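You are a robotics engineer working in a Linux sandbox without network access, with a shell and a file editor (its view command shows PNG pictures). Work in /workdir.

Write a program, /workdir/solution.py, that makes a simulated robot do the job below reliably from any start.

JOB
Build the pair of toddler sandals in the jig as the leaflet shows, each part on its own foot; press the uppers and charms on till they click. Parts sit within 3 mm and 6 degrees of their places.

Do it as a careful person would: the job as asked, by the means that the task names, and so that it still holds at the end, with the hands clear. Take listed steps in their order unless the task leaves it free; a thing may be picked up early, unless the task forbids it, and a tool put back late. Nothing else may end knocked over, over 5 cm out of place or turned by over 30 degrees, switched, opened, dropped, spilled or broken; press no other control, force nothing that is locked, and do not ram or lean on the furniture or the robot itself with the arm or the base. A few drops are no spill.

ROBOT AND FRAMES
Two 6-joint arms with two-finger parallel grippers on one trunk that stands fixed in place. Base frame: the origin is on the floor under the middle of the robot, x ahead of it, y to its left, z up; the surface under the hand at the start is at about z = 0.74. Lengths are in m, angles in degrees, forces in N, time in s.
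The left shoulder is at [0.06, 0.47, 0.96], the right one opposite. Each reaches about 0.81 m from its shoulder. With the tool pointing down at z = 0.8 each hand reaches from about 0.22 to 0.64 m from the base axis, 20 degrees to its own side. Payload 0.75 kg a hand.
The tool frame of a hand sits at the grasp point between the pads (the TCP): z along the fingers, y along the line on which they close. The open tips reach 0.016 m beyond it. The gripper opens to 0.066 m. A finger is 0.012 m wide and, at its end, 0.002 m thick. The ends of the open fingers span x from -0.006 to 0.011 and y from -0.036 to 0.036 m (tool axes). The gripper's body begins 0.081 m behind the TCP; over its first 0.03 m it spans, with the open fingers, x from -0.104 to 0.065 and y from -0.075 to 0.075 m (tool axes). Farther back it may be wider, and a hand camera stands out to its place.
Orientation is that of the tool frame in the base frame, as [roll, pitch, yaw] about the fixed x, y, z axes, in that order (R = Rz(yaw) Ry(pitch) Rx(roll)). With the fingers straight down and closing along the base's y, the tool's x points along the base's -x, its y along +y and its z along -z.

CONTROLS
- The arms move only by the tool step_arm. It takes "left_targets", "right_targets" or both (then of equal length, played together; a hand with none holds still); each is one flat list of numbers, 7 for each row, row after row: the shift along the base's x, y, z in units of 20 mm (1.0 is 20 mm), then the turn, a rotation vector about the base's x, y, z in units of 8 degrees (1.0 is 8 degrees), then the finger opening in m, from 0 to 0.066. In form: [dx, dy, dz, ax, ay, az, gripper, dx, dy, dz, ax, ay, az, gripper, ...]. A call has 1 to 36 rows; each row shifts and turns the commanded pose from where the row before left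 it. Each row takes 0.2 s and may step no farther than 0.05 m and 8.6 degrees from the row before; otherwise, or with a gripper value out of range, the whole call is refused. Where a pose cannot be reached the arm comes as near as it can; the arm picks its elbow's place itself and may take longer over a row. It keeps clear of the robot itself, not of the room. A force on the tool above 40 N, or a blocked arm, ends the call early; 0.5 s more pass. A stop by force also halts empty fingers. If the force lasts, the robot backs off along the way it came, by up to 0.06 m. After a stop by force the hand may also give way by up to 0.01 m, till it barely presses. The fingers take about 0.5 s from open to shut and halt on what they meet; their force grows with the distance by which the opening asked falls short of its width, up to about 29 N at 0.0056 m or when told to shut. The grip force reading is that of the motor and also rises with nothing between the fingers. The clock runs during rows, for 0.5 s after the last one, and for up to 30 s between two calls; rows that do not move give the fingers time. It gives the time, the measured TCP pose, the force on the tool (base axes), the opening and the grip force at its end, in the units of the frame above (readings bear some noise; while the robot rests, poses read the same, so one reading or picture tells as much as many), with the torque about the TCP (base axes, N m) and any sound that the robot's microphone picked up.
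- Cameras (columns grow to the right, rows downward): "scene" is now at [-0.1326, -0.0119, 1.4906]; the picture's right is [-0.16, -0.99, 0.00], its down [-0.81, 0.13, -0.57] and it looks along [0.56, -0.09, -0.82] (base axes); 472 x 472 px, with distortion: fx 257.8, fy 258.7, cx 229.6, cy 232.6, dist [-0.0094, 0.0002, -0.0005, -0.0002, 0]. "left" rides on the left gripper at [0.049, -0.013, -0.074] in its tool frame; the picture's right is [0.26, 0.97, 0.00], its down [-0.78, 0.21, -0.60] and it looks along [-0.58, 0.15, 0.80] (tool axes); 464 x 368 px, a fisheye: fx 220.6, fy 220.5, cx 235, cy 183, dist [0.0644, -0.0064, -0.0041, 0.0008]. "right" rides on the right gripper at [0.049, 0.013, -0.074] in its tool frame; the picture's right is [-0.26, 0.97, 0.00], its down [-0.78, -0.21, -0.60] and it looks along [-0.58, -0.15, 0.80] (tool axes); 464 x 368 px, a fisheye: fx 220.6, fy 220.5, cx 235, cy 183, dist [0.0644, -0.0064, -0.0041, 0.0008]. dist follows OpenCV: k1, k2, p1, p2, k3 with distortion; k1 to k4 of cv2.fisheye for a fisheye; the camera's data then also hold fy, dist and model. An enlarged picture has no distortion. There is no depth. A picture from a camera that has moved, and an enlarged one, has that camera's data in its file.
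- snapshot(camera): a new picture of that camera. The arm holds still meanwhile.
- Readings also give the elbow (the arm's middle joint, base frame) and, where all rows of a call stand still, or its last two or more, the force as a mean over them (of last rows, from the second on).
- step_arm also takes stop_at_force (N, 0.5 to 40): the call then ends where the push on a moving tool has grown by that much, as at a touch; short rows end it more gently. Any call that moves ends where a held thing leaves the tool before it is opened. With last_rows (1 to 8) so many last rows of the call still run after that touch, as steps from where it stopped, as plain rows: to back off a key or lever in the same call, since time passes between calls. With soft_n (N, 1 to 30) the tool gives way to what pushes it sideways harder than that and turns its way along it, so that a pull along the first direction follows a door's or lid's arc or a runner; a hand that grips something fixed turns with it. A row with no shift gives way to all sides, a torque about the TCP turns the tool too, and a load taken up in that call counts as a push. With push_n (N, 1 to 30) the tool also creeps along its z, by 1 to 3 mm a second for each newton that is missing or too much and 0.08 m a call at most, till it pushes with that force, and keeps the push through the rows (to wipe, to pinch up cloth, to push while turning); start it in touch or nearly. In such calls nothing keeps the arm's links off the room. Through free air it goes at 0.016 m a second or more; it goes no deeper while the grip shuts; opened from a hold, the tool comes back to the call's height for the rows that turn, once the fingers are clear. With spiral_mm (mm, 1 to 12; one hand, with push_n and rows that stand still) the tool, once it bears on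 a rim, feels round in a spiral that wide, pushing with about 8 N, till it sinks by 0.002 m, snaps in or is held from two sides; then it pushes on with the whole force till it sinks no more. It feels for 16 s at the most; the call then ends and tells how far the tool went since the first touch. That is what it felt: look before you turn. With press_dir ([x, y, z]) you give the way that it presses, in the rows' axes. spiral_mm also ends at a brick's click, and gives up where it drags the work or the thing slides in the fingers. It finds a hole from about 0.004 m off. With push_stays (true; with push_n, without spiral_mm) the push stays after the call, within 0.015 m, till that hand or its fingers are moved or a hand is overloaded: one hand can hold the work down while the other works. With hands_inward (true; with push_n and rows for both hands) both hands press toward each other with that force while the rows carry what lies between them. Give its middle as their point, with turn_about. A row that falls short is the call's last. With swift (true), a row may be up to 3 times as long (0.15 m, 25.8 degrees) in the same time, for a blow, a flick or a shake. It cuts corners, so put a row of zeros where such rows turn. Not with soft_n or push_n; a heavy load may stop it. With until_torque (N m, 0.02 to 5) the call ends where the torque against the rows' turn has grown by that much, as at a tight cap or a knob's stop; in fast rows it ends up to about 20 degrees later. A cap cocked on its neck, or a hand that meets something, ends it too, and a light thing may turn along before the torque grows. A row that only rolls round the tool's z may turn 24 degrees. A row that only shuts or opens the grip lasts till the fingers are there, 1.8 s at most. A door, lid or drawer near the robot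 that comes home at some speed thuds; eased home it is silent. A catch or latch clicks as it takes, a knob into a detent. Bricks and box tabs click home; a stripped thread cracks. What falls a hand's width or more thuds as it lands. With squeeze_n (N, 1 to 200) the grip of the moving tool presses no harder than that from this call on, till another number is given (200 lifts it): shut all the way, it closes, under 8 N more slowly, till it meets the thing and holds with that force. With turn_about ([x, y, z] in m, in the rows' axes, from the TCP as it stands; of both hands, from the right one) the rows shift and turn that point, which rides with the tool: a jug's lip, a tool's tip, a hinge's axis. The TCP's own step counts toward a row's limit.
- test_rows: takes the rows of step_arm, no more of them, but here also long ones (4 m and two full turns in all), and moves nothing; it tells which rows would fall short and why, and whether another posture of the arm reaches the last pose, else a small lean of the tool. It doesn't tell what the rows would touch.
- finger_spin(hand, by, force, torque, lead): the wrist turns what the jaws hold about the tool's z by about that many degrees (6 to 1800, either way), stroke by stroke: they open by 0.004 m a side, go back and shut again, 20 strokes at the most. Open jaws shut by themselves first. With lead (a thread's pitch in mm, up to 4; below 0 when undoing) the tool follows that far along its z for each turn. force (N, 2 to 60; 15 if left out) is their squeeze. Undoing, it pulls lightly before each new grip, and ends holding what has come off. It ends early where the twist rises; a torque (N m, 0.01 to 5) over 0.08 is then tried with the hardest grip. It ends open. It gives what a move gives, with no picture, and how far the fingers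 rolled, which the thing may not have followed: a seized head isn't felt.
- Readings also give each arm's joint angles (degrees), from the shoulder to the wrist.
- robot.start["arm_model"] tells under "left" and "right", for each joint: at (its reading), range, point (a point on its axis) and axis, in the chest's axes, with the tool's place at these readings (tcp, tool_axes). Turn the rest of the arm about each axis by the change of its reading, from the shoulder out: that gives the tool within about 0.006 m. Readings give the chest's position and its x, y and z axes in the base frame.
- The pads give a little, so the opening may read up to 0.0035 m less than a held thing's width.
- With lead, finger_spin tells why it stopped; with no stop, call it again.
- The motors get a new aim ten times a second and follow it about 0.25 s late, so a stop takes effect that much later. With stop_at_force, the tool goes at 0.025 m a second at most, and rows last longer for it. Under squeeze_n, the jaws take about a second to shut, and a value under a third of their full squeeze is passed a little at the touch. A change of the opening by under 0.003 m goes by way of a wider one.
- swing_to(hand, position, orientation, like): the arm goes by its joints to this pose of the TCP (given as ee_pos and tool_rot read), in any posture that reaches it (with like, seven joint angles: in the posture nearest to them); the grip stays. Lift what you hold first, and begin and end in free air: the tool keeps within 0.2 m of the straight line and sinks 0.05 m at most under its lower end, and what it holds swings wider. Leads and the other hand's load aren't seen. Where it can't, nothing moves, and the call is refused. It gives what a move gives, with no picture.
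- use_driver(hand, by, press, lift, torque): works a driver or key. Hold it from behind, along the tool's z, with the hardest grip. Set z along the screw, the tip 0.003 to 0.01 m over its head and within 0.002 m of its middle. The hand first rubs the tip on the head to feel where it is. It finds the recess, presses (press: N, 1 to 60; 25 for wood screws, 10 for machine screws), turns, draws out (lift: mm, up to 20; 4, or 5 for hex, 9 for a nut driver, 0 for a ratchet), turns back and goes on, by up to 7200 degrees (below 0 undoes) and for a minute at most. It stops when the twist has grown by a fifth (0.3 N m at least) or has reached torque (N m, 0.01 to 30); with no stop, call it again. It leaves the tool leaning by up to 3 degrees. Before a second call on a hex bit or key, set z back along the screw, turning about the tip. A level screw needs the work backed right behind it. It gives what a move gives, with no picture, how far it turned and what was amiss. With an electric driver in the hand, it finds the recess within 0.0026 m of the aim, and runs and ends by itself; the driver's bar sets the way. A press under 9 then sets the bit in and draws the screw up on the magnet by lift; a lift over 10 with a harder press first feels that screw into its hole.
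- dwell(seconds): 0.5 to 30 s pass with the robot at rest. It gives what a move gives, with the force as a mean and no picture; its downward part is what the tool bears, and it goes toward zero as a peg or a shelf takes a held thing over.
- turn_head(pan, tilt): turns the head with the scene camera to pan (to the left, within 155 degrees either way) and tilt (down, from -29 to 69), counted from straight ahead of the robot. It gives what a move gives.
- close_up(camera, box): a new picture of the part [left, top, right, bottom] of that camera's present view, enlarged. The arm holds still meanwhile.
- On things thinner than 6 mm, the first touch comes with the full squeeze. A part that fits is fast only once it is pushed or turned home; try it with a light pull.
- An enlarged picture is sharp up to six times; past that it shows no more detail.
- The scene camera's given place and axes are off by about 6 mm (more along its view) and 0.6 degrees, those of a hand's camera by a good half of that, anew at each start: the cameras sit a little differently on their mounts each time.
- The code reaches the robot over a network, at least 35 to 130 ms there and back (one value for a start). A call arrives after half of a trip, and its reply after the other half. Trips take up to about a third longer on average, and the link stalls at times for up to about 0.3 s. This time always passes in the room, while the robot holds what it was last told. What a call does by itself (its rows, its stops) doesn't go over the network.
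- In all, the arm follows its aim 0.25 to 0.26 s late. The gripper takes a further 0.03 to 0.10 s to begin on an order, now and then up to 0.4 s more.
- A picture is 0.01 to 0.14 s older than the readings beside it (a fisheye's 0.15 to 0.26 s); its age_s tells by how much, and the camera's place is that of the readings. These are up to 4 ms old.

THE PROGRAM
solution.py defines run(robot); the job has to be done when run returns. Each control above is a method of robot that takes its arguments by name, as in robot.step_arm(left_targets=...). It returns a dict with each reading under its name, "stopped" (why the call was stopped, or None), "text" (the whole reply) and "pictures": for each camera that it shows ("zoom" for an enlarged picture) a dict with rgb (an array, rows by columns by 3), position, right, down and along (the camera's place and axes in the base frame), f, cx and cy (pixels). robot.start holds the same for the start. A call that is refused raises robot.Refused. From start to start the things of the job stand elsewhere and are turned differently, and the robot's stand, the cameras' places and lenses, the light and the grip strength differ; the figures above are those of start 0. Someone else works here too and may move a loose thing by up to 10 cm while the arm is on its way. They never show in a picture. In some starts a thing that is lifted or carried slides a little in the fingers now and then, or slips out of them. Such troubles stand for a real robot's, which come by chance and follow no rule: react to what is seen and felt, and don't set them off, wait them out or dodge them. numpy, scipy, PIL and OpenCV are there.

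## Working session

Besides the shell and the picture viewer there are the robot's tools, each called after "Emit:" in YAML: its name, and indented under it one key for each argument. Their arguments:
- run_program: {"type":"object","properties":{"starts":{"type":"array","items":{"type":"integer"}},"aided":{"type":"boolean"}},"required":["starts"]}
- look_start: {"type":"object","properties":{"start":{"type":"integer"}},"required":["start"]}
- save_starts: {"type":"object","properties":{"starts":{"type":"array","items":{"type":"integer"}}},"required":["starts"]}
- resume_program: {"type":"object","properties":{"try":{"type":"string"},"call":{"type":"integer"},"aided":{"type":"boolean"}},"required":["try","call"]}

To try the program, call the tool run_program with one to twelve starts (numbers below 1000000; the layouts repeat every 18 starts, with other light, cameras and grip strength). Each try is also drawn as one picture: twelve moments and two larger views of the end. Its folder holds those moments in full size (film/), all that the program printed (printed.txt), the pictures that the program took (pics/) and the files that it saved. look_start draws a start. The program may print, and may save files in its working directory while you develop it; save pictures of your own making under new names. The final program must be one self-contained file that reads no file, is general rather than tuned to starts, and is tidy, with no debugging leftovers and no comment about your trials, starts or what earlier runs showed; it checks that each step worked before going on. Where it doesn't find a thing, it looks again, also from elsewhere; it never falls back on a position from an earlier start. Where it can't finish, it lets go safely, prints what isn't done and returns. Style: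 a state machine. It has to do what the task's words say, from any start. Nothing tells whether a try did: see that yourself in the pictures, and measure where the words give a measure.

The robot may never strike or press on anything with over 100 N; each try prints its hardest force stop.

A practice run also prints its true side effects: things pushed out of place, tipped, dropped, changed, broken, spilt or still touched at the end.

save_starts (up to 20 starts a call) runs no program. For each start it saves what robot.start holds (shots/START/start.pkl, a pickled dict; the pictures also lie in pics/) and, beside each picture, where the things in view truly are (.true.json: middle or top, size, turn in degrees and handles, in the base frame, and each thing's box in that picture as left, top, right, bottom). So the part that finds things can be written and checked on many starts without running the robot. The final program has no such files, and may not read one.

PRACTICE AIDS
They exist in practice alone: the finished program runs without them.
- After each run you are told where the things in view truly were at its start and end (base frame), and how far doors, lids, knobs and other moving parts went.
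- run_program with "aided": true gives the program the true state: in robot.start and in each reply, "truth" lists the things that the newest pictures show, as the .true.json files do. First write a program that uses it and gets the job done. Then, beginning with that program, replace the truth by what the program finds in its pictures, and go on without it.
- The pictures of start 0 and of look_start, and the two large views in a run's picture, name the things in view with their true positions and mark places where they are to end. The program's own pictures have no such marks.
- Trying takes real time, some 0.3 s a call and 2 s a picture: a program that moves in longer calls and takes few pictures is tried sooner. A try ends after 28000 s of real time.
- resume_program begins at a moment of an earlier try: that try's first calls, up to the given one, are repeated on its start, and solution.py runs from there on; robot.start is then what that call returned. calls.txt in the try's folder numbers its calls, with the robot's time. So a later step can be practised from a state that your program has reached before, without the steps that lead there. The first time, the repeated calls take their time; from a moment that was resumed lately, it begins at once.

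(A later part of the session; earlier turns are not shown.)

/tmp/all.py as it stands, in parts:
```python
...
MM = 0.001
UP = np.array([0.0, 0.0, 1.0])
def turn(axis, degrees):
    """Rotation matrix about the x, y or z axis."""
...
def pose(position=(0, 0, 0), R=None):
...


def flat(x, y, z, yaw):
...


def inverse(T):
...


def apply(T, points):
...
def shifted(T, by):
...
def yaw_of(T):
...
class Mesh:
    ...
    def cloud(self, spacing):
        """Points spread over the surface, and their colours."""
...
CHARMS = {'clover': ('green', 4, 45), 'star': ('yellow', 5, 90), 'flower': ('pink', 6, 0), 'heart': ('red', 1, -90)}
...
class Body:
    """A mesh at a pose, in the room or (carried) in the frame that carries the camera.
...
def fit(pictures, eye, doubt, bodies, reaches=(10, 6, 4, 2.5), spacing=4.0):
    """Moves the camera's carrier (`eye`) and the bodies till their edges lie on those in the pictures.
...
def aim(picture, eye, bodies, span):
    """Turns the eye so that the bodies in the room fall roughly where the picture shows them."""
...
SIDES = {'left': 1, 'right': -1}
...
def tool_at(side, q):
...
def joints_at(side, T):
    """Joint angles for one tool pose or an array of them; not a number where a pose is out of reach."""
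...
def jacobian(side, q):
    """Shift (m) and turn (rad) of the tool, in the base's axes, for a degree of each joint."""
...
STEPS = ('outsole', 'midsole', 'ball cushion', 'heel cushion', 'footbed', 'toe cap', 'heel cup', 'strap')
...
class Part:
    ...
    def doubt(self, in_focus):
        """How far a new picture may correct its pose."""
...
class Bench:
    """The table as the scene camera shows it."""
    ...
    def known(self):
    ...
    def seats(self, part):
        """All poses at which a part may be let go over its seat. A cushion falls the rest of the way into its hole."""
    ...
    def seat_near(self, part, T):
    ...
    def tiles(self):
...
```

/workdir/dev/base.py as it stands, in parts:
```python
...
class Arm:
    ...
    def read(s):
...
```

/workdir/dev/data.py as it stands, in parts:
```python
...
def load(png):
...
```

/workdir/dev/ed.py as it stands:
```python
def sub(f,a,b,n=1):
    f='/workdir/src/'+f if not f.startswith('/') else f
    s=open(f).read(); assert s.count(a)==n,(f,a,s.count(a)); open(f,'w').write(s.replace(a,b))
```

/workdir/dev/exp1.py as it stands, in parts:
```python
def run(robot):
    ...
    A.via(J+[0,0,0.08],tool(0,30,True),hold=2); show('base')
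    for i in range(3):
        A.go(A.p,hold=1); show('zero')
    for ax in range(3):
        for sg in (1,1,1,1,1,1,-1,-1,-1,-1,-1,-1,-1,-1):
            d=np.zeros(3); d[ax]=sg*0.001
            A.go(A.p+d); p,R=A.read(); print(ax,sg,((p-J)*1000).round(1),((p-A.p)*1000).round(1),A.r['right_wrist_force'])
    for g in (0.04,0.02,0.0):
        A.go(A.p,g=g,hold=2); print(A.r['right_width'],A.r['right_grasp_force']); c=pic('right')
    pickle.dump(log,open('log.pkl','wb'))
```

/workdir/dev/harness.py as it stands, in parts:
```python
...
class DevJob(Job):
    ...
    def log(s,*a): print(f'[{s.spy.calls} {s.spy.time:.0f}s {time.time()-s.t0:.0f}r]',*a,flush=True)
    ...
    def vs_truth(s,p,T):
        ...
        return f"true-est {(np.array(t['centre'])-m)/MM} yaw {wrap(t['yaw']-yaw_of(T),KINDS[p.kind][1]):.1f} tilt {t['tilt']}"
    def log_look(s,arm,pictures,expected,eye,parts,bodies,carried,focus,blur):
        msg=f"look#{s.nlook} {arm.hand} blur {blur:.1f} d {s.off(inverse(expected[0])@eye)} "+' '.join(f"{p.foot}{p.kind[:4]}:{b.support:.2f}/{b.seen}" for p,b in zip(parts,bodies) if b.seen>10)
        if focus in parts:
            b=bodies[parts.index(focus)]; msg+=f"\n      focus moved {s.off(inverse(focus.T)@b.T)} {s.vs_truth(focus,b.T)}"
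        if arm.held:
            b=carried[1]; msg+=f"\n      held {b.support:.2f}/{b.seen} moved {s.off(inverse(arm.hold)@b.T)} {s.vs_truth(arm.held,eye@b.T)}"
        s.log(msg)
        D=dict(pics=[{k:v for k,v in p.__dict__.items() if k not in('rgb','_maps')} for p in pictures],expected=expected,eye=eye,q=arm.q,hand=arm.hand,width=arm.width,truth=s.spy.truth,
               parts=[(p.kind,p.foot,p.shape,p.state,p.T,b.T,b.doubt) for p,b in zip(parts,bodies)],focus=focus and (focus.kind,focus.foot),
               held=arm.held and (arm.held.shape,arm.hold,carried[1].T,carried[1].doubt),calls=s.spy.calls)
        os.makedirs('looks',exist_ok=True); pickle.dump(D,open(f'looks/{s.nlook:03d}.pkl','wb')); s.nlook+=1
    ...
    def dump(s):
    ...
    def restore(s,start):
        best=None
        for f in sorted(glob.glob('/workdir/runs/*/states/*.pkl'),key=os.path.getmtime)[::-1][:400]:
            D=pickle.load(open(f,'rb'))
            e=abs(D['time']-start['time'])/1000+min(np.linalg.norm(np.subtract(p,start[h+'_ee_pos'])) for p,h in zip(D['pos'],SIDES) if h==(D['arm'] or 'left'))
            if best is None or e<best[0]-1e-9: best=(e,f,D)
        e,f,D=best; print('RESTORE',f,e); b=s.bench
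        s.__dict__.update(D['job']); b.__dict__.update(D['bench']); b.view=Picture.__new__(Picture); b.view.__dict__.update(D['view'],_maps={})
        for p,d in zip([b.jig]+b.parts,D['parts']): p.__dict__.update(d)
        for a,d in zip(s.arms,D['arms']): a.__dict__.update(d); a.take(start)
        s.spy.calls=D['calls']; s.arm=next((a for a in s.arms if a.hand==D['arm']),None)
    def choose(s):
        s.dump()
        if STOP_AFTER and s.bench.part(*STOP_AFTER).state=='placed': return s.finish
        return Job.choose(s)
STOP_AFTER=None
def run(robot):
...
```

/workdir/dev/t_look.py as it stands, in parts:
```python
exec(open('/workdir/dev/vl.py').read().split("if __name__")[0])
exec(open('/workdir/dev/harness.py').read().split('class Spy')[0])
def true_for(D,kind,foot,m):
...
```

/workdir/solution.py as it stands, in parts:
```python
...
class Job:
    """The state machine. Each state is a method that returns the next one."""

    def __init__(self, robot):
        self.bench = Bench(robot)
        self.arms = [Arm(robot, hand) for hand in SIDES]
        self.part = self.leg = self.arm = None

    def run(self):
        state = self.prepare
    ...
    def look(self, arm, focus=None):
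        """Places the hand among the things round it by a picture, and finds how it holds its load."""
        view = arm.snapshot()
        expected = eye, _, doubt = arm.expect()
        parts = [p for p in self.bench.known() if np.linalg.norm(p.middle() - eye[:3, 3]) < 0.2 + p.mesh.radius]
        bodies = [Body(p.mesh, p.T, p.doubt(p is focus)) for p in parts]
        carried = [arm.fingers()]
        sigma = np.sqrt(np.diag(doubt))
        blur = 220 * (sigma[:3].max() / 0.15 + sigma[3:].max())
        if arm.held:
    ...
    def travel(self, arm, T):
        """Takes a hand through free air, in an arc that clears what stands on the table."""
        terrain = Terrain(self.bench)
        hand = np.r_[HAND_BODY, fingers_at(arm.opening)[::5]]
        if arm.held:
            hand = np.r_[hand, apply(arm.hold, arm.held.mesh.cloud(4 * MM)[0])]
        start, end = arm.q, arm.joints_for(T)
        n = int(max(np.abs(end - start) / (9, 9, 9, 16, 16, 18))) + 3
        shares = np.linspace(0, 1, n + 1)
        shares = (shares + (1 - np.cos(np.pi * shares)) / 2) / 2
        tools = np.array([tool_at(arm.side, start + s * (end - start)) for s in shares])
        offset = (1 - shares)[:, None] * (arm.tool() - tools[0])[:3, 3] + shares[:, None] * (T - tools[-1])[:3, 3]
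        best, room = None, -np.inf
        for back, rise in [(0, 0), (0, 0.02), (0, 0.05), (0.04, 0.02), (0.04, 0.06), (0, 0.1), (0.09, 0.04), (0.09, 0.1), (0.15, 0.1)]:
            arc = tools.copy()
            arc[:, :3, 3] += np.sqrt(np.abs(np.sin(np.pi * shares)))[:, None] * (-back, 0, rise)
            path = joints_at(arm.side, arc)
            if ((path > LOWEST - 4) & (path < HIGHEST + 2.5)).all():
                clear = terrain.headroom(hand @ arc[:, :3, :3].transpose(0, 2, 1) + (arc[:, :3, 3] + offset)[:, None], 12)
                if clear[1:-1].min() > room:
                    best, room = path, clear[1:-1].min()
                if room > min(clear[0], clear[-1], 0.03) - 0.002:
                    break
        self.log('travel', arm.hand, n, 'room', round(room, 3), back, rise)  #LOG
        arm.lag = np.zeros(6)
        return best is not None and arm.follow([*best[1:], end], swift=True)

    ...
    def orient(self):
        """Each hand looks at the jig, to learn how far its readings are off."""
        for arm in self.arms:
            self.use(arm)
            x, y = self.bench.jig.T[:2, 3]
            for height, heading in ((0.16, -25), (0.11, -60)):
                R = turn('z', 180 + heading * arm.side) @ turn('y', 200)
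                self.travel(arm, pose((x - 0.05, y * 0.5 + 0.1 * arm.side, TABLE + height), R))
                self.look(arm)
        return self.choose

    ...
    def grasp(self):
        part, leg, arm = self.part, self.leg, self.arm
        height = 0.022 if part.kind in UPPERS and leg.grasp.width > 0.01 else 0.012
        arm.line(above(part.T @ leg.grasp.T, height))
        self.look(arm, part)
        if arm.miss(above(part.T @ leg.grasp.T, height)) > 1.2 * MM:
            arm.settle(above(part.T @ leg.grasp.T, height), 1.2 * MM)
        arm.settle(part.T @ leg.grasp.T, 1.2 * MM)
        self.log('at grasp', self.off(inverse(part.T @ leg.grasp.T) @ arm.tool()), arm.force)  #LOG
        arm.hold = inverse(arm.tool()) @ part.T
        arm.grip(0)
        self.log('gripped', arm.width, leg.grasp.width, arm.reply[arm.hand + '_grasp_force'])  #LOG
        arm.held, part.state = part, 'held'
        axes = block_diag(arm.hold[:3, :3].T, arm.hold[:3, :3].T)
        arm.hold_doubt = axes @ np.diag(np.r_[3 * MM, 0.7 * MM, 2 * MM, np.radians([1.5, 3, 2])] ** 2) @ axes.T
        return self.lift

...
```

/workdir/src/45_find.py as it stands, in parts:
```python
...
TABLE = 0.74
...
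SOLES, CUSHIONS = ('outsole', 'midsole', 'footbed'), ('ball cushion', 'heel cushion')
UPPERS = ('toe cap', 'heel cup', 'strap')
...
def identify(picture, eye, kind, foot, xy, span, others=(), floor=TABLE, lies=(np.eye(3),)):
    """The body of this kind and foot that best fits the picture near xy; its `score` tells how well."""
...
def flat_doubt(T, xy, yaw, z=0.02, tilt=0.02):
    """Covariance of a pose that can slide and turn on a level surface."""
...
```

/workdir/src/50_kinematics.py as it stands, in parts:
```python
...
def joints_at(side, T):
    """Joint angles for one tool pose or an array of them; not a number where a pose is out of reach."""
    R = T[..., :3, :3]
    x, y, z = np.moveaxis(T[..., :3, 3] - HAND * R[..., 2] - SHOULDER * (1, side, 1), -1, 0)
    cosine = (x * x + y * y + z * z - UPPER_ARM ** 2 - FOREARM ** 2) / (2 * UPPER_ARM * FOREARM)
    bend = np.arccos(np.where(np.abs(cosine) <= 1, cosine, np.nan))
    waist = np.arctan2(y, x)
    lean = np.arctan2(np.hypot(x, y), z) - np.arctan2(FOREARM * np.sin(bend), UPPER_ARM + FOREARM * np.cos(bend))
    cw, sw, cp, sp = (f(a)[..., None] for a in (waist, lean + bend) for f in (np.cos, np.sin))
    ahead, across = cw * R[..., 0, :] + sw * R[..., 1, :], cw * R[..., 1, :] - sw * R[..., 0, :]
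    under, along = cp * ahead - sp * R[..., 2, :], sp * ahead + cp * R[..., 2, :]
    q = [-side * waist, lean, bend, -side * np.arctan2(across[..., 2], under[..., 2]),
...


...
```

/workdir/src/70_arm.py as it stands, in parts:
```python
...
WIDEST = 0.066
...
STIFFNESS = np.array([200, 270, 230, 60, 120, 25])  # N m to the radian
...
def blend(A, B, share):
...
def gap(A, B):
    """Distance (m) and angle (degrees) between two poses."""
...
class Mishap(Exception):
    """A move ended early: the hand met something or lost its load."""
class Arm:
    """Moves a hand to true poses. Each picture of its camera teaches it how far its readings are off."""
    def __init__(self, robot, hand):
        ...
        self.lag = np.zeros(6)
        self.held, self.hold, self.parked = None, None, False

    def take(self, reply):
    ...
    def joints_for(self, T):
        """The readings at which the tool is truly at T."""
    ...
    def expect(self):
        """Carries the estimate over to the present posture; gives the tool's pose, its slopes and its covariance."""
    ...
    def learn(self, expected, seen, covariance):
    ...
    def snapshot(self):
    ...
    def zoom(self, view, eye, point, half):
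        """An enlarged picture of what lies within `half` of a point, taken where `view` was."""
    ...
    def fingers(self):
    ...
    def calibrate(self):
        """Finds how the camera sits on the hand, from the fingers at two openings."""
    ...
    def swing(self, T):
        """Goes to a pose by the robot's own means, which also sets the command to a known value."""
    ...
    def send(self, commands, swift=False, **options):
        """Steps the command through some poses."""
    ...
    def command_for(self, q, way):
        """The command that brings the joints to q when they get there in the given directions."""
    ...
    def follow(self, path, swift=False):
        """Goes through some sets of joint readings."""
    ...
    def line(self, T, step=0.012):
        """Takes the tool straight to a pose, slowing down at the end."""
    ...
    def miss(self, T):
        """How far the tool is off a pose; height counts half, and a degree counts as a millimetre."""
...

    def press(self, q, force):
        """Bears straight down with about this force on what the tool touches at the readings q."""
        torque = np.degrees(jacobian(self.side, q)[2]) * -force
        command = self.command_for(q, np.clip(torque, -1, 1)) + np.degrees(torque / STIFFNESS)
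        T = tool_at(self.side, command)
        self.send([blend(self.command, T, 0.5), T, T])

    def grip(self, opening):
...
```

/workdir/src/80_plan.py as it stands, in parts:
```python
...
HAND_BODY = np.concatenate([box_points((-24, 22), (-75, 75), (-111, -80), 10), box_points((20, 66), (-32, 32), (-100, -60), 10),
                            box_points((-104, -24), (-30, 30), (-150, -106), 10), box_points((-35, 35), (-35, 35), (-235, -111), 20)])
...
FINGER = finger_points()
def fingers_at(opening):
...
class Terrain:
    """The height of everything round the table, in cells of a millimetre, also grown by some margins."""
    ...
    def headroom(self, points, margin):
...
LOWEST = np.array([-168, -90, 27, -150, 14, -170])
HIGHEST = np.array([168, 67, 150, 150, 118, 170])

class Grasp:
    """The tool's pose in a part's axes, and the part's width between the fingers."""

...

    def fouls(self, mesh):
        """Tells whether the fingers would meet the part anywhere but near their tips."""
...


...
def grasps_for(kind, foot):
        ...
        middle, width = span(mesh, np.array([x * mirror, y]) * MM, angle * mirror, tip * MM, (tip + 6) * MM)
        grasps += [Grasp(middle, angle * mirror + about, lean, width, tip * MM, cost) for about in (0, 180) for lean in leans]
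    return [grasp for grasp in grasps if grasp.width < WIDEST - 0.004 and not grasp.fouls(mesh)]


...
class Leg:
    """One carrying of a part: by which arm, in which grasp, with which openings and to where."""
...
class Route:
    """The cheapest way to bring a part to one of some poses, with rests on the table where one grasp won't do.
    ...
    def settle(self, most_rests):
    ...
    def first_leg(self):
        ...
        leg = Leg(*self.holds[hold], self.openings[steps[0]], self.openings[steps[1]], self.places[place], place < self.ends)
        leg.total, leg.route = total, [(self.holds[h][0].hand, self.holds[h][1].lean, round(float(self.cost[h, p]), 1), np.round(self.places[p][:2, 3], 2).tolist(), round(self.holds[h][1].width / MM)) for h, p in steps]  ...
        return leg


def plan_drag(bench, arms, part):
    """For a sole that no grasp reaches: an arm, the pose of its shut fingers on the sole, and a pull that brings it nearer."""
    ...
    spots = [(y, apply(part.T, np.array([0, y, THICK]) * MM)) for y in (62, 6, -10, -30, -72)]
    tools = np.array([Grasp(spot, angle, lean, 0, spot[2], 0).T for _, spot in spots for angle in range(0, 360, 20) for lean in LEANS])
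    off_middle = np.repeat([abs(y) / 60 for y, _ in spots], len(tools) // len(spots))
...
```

```bash
cd /workdir; cat > /tmp/e.py <<'EOF'
exec(open('/workdir/dev/ed.py').read())
s=open('/workdir/src/80_plan.py').read()
a=s.index('class Grasp:'); b=s.index('    def fouls')
s=s[:a]+'''def pinch(middle, angle, lean, tip):
    """The tool's pose with its fingertips either side of a point, closing in some direction, their ends at a height."""
    R = turn('z', angle - 90) @ turn('y', 180 + lean)
    points = FINGER @ R.T
    points = points[points[:, 2] < points[:, 2].min() + 0.004]
    touch = points.mean(0) - R[:, 1] * (points.mean(0) @ R[:, 1])
    return pose((middle[0] - touch[0], middle[1] - touch[1], tip - points[:, 2].min()), R)


class Grasp:
    """The tool's pose in a part's axes, and the part's width between the fingers."""

    def __init__(self, T, width, cost=0.0):
        self.T, self.width, self.cost = T, width, cost

'''+s[b:]
open('/workdir/src/80_plan.py','w').write(s)
sub('80_plan.py','''        grasps += [Grasp(middle, angle * mirror + about, lean, width, tip * MM, cost) for about in (0, 180) for lean in leans]
''','''        grasps += [Grasp(pinch(middle, angle * mirror + about, lean, tip * MM), width, cost + ((lean - 24) / 22) ** 2)
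                   for about in (0, 180) for lean in leans]
''')
sub('80_plan.py','Grasp(spot, angle, lean, 0, spot[2], 0).T','pinch(spot, angle, lean, spot[2])')
sub('80_plan.py','self.holds[h][1].lean,','round(np.degrees(np.arcsin(self.holds[h][1].T[2, 0]))),')
sub('70_arm.py','''    def press(self, q, force):
        """Bears straight down with about this force on what the tool touches at the readings q."""
        torque = np.degrees(jacobian(self.side, q)[2]) * -force
        command = self.command_for(q, np.clip(torque, -1, 1)) + np.degrees(torque / STIFFNESS)
        T = tool_at(self.side, command)
        self.send([blend(self.command, T, 0.5), T, T])
''','''    def bearing(self, q, force, way=None):
        """The command at which the tool bears straight down with about this force on what it touches at the readings q."""
        torque = np.degrees(jacobian(self.side, q)[2]) * -force
        way = np.clip(torque, -1, 1) if way is None else way
        return tool_at(self.side, self.command_for(q, way) + np.degrees(torque / STIFFNESS))

    def press(self, q, force):
        T = self.bearing(q, force)
        self.send([blend(self.command, T, 0.5), T, T])

    def wipe(self, pull, force):
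        """Draws the tool level along what it touches."""
        start = self.tool()
        path = [self.joints_for(shifted(start, share * pull)) for share in np.linspace(0, 1, int(np.linalg.norm(pull) / 0.006) + 2)]
        self.send([self.bearing(q, force, np.clip((q - before) / 0.03, -1, 1)) for before, q in zip(path, path[1:])])
''')
sub('70_arm.py','''        self.held, self.hold, self.parked = None, None, False
''','''        self.held, self.hold, self.hold_doubt, self.parked = None, None, None, False
''')
EOF
python3 /tmp/e.py
cat > src/90_job.py <<'EOF'


# ---------------------------------------------------------------- the job

HOVER = 0.06
# how far (mm) over its seat a part still clears the pins, pegs, stud or rim that it has to pass
ENTRY = {'outsole': 12, 'midsole': 26, 'footbed': 18, **dict.fromkeys(UPPERS, 10), **dict.fromkeys(CHARMS, 8),
         **dict.fromkeys(CUSHIONS, 5)}
CLICKING = UPPERS + tuple(CHARMS)
MOST_TRIES = 10


def above(T, height):
    return shifted(T, UP * height)


def parking(arm):
    return pose((0.26, 0.62 * arm.side, 1.05), turn('y', 180))


class Job:
    """The state machine. Each state is a method that returns the next one."""

    def __init__(self, robot):
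        self.bench = Bench(robot)
        self.arms = [Arm(robot, hand) for hand in SIDES]
        self.part = self.leg = self.arm = None
        self.mishaps = 0

    def run(self):
        state = self.prepare
        while state:
            try:
                state = state()
            except Mishap as mishap:
                print('stopped:', mishap)
                self.mishaps += 1
                state = self.recover if self.mishaps < 30 else None

    # -- seeing

    def look(self, arm, focus=None, close=False):
        """Places the hand among the things round it by a picture, and finds how it holds its load."""
        view = arm.snapshot()
        expected = eye, _, doubt = arm.expect()
        parts = [p for p in self.bench.known() if np.linalg.norm(p.middle() - eye[:3, 3]) < 0.2 + p.mesh.radius]
        bodies = {p: Body(p.mesh, p.T, p.doubt(p is focus)) for p in parts}
        if arm.held:
            bodies[arm.held] = Body(arm.held.mesh, arm.hold, arm.hold_doubt, carried=True)
        subject = arm.held or focus
        scene = [*bodies.values(), arm.fingers()]
        sigma = np.sqrt(np.diag(doubt))
        blur = 220 * (sigma[:3].max() / 0.15 + sigma[3:].max())
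        if blur > 3.5:
            eye = aim(view, eye, [Body(b.mesh, b.T, carried=b.carried, mute=b.carried) for b in scene], int(min(3 * blur, 70)))
        eye, covariance = fit([view], eye, doubt, scene, (14, 9, 6, 4, 2.5) if blur > 3.5 else (7, 4, 2.5))
        pictures = [view]
        if subject in bodies:
            body = bodies[subject]
            if close or subject.mesh.radius < 0.02:
                middle = apply(eye, body.middle()) if body.carried else body.middle()
                pictures.append(arm.zoom(view, eye, middle, min(subject.mesh.radius + 0.016, 0.07)))
            others = [Body(b.mesh, b.T, carried=b.carried, mute=True) for b in scene if b is not body]
            searched = True
            if body.carried and body.support < 0.55:
                refind_held(pictures, eye, body, others)
            elif subject.state == 'loose' and subject.kind not in SOLES and (not subject.examined or body.support < 0.55):
                subject = self.examine(pictures[-1], eye, subject, bodies, others)
            else:
                searched = False
            if searched or len(pictures) > 1:
                eye, covariance = fit(pictures, eye, doubt, scene, (7, 4, 2.5))
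        self.log_look(arm, pictures, expected, eye, bodies, subject, blur)  #LOG
        if subject not in bodies or bodies[subject].carried or bodies[subject].support > 0.4:
            arm.learn(expected, eye, covariance)
        for part, body in bodies.items():
            part.seen, part.support = body.seen, body.support
            if body.support > 0.4 and body.carried:
                arm.hold = body.T
            elif body.support > 0.4:
                part.T = body.T

    def examine(self, picture, eye, part, bodies, others):
        """Tells afresh from close by how a part lies and which foot it is for; gives the part that it turns out to be."""
        body = bodies[part]
        twins = [p for p in self.bench.parts if p.kind == part.kind and (p is part or p.shape != part.shape and not p.examined)]
        found = {p: identify(picture, eye, *p.shape, body.middle()[:2], 0.012, others) for p in twins}
        best = max(twins, key=lambda p: found[p].score + 0.03 * (p is part) if found[p] else 0)
        self.log('examine', part.name, {p.name: b and round(b.score, 2) for p, b in found.items()}, found[best] and self.off(inverse(part.T) @ found[best].T))  #LOG
        if found[best] is None or found[best].support < 0.4:
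            return part
        if best is not part:
            part.T = best.T
            bodies.pop(best, None)
            bodies[best] = bodies.pop(part)
        best.T, best.examined = found[best].T, True
        body.__init__(best.mesh, best.T, flat_doubt(best.T, 3, 10))
        return best

    # -- moving

    def travel(self, arm, T):
        """Takes a hand through free air, in an arc that clears what stands on the table."""
        terrain = Terrain(self.bench)
        hand = np.r_[HAND_BODY, fingers_at(arm.opening)[::5]]
        if arm.held:
            hand = np.r_[hand, apply(arm.hold, arm.held.mesh.cloud(4 * MM)[0])]
        start, end = arm.q, arm.joints_for(T)
        if not np.isfinite(end).all():
            raise Mishap('a pose is out of reach')
        n = int(max(np.abs(end - start) / (9, 9, 9, 16, 16, 18))) + 3
        shares = np.linspace(0, 1, n + 1)
        shares = (shares + (1 - np.cos(np.pi * shares)) / 2) / 2
        direct = start + shares[:, None] * (end - start)
        tools = np.array([tool_at(arm.side, q) for q in direct])
        offset = (1 - shares)[:, None] * (arm.tool() - tools[0])[:3, 3] + shares[:, None] * (T - tools[-1])[:3, 3]
        best, room = direct, -np.inf
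        for back, rise in [(0, 0), (0, 0.02), (0, 0.05), (0.04, 0.02), (0.04, 0.06), (0, 0.1), (0.09, 0.04), (0.09, 0.1), (0.15, 0.1)]:
            arc = tools.copy()
            arc[:, :3, 3] += np.sqrt(np.abs(np.sin(np.pi * shares)))[:, None] * (-back, 0, rise)
            path = joints_at(arm.side, arc)
            if ((path > LOWEST - 4) & (path < HIGHEST + 2.5)).all():
                clear = terrain.headroom(hand @ arc[:, :3, :3].transpose(0, 2, 1) + (arc[:, :3, 3] + offset)[:, None], 12)
                if clear[1:-1].min() > room:
                    best, room = path, clear[1:-1].min()
                if room > min(clear[0], clear[-1], 0.03) - 0.002:
                    break
        if room < 0.02:  #LOG
            self.log('travel', arm.hand, n, 'room', round(room, 3), back, rise)  #LOG
        arm.lag = np.zeros(6)
        arm.follow([*best[1:], end], swift=True)

    def park(self, arm):
        if not arm.parked:
            self.arm = arm
            if not arm.held:
                arm.opening = WIDEST
            self.travel(arm, parking(arm))
            arm.parked = True

    def use(self, arm):
        for other in self.arms:
            if other is not arm:
                self.park(other)
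        self.arm, arm.parked = arm, False

    def target(self):
        """The tool's pose at which the part in the hand is where this leg ends."""
        goal = self.leg.goal
        if self.leg.final:
            goal = min(self.bench.seats(self.part), key=lambda T: gap(T, self.leg.goal)[1])
        return goal @ inverse(self.arm.hold)

    # -- states: getting ready

    def prepare(self):
        for arm in self.arms:
            self.arm = arm
            arm.swing(pose((0.33, 0.40 * arm.side, 0.93), turn('y', 180)))
            arm.calibrate()
            arm.opening = WIDEST
            arm.swing(parking(arm))
            arm.parked = True
        return self.survey

    def survey(self):
        self.bench.survey()
        return self.orient

    def orient(self):
        """Each hand looks at the jig, to learn how far its readings are off."""
        for arm in self.arms:
            self.use(arm)
            x, y = self.bench.jig.T[:2, 3]
            for height, heading in ((0.16, -25), (0.11, -60)):
                R = turn('z', 180 + heading * arm.side) @ turn('y', 200)
                self.travel(arm, pose((x - 0.05, y * 0.5 + 0.1 * arm.side, TABLE + height), R))
                self.look(arm)
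        return self.choose

    def choose(self):
        """Takes up the leaflet's next step and plans the first leg of its part's way."""
        self.part = part = next((p for p in self.bench.parts if p.state != 'placed'), None)
        if part is None or part.tries >= MOST_TRIES:
            return self.finish
        part.tries += 1
        if part.T is None:
            return self.search
        self.leg = Route(self.bench, self.arms, part).first_leg()
        self.log('CHOOSE', part.name, self.leg and self.leg.route)  #LOG
        if self.leg is None:
            return self.drag if part.kind in SOLES else self.search
        return self.approach

    def search(self):
        for arm in self.arms:
            self.park(arm)
        self.bench.search([p for p in self.bench.parts if p.state == 'loose'], self.bench.tiles())
        self.log('SEARCH missing', [p.name for p in self.bench.parts if p.T is None])  #LOG
        return self.choose

    # -- states: picking up

    def drag(self):
        """Draws a sole within reach under the shut fingertips."""
        part, plan = self.part, plan_drag(self.bench, self.arms, self.part)
        if plan is None:
            return self.search
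        arm, tool, pull = plan
        on_sole = inverse(part.T) @ tool
        self.use(arm)
        arm.opening = 0.008
        self.travel(arm, above(tool, HOVER))
        self.look(arm, part)
        if part.support < 0.4:
            return self.search
        arm.line(above(part.T @ on_sole, 0.008))
        arm.line(part.T @ on_sole, step=0.004)
        q = arm.q
        arm.press(q, 5)
        self.log('drag', arm.force, (arm.tool() - part.T @ on_sole)[:3, 3] / MM, pull)  #LOG
        arm.wipe(pull, 5)
        self.log('dragged', arm.force, (arm.tool() - part.T @ on_sole)[:3, 3] / MM)  #LOG
        arm.line(above(arm.tool(), HOVER))
        return self.search

    def approach(self):
        part, leg = self.part, self.leg
        self.use(leg.arm)
        arm, planned = self.arm, part.T
        arm.opening = leg.wide
        self.travel(arm, above(part.T @ leg.grasp.T, HOVER))
        self.look(arm, part)
        distance, angle = gap(planned, part.T)
        if distance > 0.008 or angle > 8:
            return self.choose
        return self.grasp if part.support > 0.4 else self.search

    def grasp(self):
        part, leg, arm = self.part, self.leg, self.arm
        height = 0.022 if part.kind in UPPERS and leg.grasp.width > 0.01 else 0.012
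        arm.line(above(part.T @ leg.grasp.T, height))
        self.look(arm, part)
        if part.support < 0.4:
            arm.line(above(arm.tool(), HOVER - height))
            return self.search
        tool = part.T @ leg.grasp.T
        if arm.miss(above(tool, height)) > 1.2 * MM:
            arm.settle(above(tool, height), 1.2 * MM)
        arm.settle(tool, 1.2 * MM)
        self.log('at grasp', self.off(inverse(tool) @ arm.tool()), arm.force)  #LOG
        arm.hold = inverse(arm.tool()) @ part.T
        arm.grip(0)
        self.log('gripped', arm.width, round(leg.grasp.width, 4), arm.reply[arm.hand + '_grasp_force'])  #LOG
        if abs(arm.width - leg.grasp.width) > min(0.004, 0.75 * leg.grasp.width):
            arm.grip(leg.wide)
            arm.line(above(arm.tool(), HOVER))
            return self.choose
        arm.held, part.state = part, 'held'
        axes = block_diag(arm.hold[:3, :3].T, arm.hold[:3, :3].T)
        arm.hold_doubt = axes @ np.diag(np.r_[3 * MM, 0.7 * MM, 2 * MM, np.radians([1.5, 3, 2 if part.kind in SOLES else 6])] ** 2) @ axes.T
        arm.line(above(arm.tool(), HOVER), step=0.02)
        return self.carry

    # -- states: putting down

    def carry(self):
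        arm = self.arm
        self.travel(arm, above(self.target(), HOVER))
        self.look(arm)
        return self.align if self.held_as_planned() else self.replan

    def held_as_planned(self):
        if self.arm.width < 0.5 * self.leg.grasp.width:
            raise Mishap('the hand is empty')
        distance, angle = gap(self.leg.grasp.T, inverse(self.arm.hold))
        return distance < 0.004 and angle < 7

    def replan(self):
        """The part has shifted in the fingers: plans its way anew, or puts it back."""
        part, arm = self.part, self.arm
        part.tries += 1
        grasp = Grasp(inverse(arm.hold), arm.width)
        leg = Route(self.bench, self.arms, part, (arm, grasp)).first_leg() if part.tries < MOST_TRIES else None
        self.leg = leg or Leg(arm, grasp, WIDEST, arm.width + 0.008, part.T, False)
        self.log('REPLAN', leg and leg.route)  #LOG
        return self.carry

    def align(self):
        part, leg, arm = self.part, self.leg, self.arm
        height = ENTRY[part.kind] * MM if leg.final else 0.01
        arm.line(above(self.target(), height))
        if leg.final:
            self.look(arm, close=True)
            if not self.held_as_planned():
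                arm.line(above(arm.tool(), HOVER - height))
                return self.replan
            arm.settle(above(self.target(), height - 0.0015), 0.6 * MM)
        return self.lower

    def lower(self):
        part, leg, arm = self.part, self.leg, self.arm
        target = self.target()
        if leg.final and part.kind in ('midsole', 'footbed'):
            on_pegs = above(target, (ENTRY[part.kind] - 11) * MM)
            arm.line(on_pegs, step=0.004)
            self.log('on pegs', (arm.tool() - on_pegs)[:3, 3] / MM, arm.force)  #LOG
            if (arm.tool() - on_pegs)[2, 3] > 0.0045:
                part.tries += 2
                return self.align if part.tries < MOST_TRIES - 3 else self.release
        arm.line(target, step=0.004)
        self.log('lowered', (arm.tool() - target)[:3, 3] / MM, arm.force, arm.clicks)  #LOG
        return self.press if leg.final and part.kind in CLICKING else self.release

    def press(self):
        arm = self.arm
        q, T, clicks = arm.q, arm.tool(), arm.clicks
        for force in (4, 8, 13, 18, 24):
            arm.press(q, force)
            self.log('press', force, (arm.tool() - T)[:3, 3] / MM, arm.force, arm.width, arm.clicks)  #LOG
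            if arm.clicks > clicks:
                break
        arm.press(q, 0)
        return self.release

    def release(self):
        part, leg, arm = self.part, self.leg, self.arm
        T = self.target() @ arm.hold
        arm.held, part.T, part.state = None, self.bench.seat_near(part, T) if leg.final else T, 'placed' if leg.final else 'loose'
        arm.grip(leg.ajar)
        arm.line(above(arm.tool(), HOVER), step=0.015)
        return self.inspect

    def inspect(self):
        part, arm = self.part, self.arm
        seat = part.T
        self.look(arm, part)
        self.log('INSPECT', part.name, self.off(inverse(seat) @ part.T), round(part.support, 2))  #LOG
        if part.state == 'placed':
            off = inverse(seat) @ part.T
            part.T = seat @ flat(*off[:2, 3], 0, yaw_of(off))
        return self.choose

    # -- states: endings

    def recover(self):
        """After a stop: rises, parks and finds out what became of the part."""
        arm = self.arm
        arm.line(above(arm.tool(), HOVER))
        if arm.held and arm.width < 0.5 * self.leg.grasp.width:
            arm.held.state, arm.held = 'loose', None
        arm.parked = False
        self.park(arm)
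        arm.swing(parking(arm))
        if arm.held:
            self.use(arm)
            return self.carry
        return self.search

    def finish(self):
        for arm in self.arms:
            self.park(arm)
        undone = [p.name for p in self.bench.parts if p.state != 'placed']
        print('not done: ' + ', '.join(undone) if undone else 'both sandals are built')


def run(robot):
    Job(robot).run()
EOF
cat >> src/45_find.py <<'EOF'


def refind_held(pictures, eye, body, others):
    """Finds a part that has slid between the fingers."""
    reach = min(body.mesh.radius / 3, 0.012)
    tries = [Body(body.mesh, pose((x * reach, 0, z * reach)) @ body.prior, 4 * body.doubt, carried=True)
             for x in (-1, -0.5, 0, 0.5, 1) for z in (0, 0.5)]
    for trial in tries:
        fit(pictures[:1], eye, None, [trial, *(b for b in others if b.carried)], (10, 6, 4, 2.5), spacing=6)
    best = max(tries, key=lambda trial: trial.support)
    if best.support > body.support + 0.1:
        body.T = body.prior = best.T
EOF
python3 - <<'EOF'
exec(open('/workdir/dev/ed.py').read())
f='/workdir/dev/harness.py'
s=open(f).read()
a=s.index('    def log_look'); b=s.index('    PLAIN=')
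s=s[:a]+'''    def log_look(s,arm,pictures,expected,eye,bodies,subject,blur):
        msg=f"look#{s.nlook} {arm.hand} blur {blur:.1f} d {s.off(inverse(expected[0])@eye)} "+' '.join(f"{p.foot}{p.kind[:4]}:{b.support:.2f}/{b.seen}" for p,b in bodies.items() if b.seen>10 and p is not subject)
        if subject in bodies:
            b=bodies[subject]
            if b.carried: msg+=f"\\n      held {b.support:.2f}/{b.seen} moved {s.off(inverse(arm.hold)@b.T)} {s.vs_truth(subject,eye@b.T)}"
            else: msg+=f"\\n      focus {b.support:.2f}/{b.seen} moved {s.off(inverse(subject.T)@b.T)} {s.vs_truth(subject,b.T)}"
        s.log(msg)
        D=dict(pics=[{k:v for k,v in p.__dict__.items() if k not in('rgb','_maps')} for p in pictures],expected=expected,eye=eye,q=arm.q,hand=arm.hand,width=arm.width,truth=s.spy.truth,
               parts=[(p.kind,p.foot,p.shape,p.state,p.T,b.T,b.doubt) for p,b in bodies.items() if not b.carried],focus=subject and not arm.held and (subject.kind,subject.foot),
               held=arm.held and (arm.held.shape,arm.hold,bodies[arm.held].T,bodies[arm.held].doubt),calls=s.spy.calls)
        os.makedirs('looks',exist_ok=True); pickle.dump(D,open(f'looks/{s.nlook:03d}.pkl','wb')); s.nlook+=1
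'''+s[b:]
s=s.replace('''        if STOP_AFTER and''','''        if SKIP: s.bench.parts=[p for p in s.bench.parts if not SKIP(p,s)] if False else s.bench.parts
        if STOP_AFTER and''') if False else s
s=s.replace('''        return Job.choose(s)''','''        if ORDER: s.bench.parts.sort(key=lambda p:ORDER(p,s))
        return Job.choose(s)''').replace('STOP_AFTER=None','STOP_AFTER=None; ORDER=None')
s=s.replace('''for p,d in zip([b.jig]+b.parts,D['parts']): p.__dict__.update(d)''','''b.jig.__dict__.update(D['parts'][0])
        for d in D['parts'][1:]: b.part(d['kind'],d['foot']).__dict__.update(d)''')
open(f,'w').write(s)
EOF
cat > /tmp/order.py <<'EOF'
def ORDER(p,s):
    if not hasattr(s,'first'):
        b=s.bench; far=b.part('footbed','L').T[0,3]>0.68
        s.first='L' if far else 'R'
    return (p.foot!=s.first,(STEPS+tuple(CHARMS)).index(p.kind))
_choose=DevJob.choose
def _c(s):
    if hasattr(s,'first') and all(p.state=='placed' for p in s.bench.parts if p.foot==s.first): s.dump(); return s.finish
    return _choose(s)
DevJob.choose=_c
EOF
python3 dev/mk.py 99 dev/harness.py /tmp/order.py; python3 dev/t_plan.py q 0
```

```text
start 0 jig [ 0.46 -0.11] -90
   Louts:l3 Routs:r0 Lmids:r1 Rmids:lr1 Lbc:r0 Rbc:r0 Lhc:r0 Rhc:lr0 Lfoot:l2 Rfoot:r0 Ltc:r2* Rtc:lr1 Lhc:r0 Rhc:r1 Rstra:r0 Lclov:r0 Lstar:r0 Rflow:lr2 Rhear:r0 10
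```

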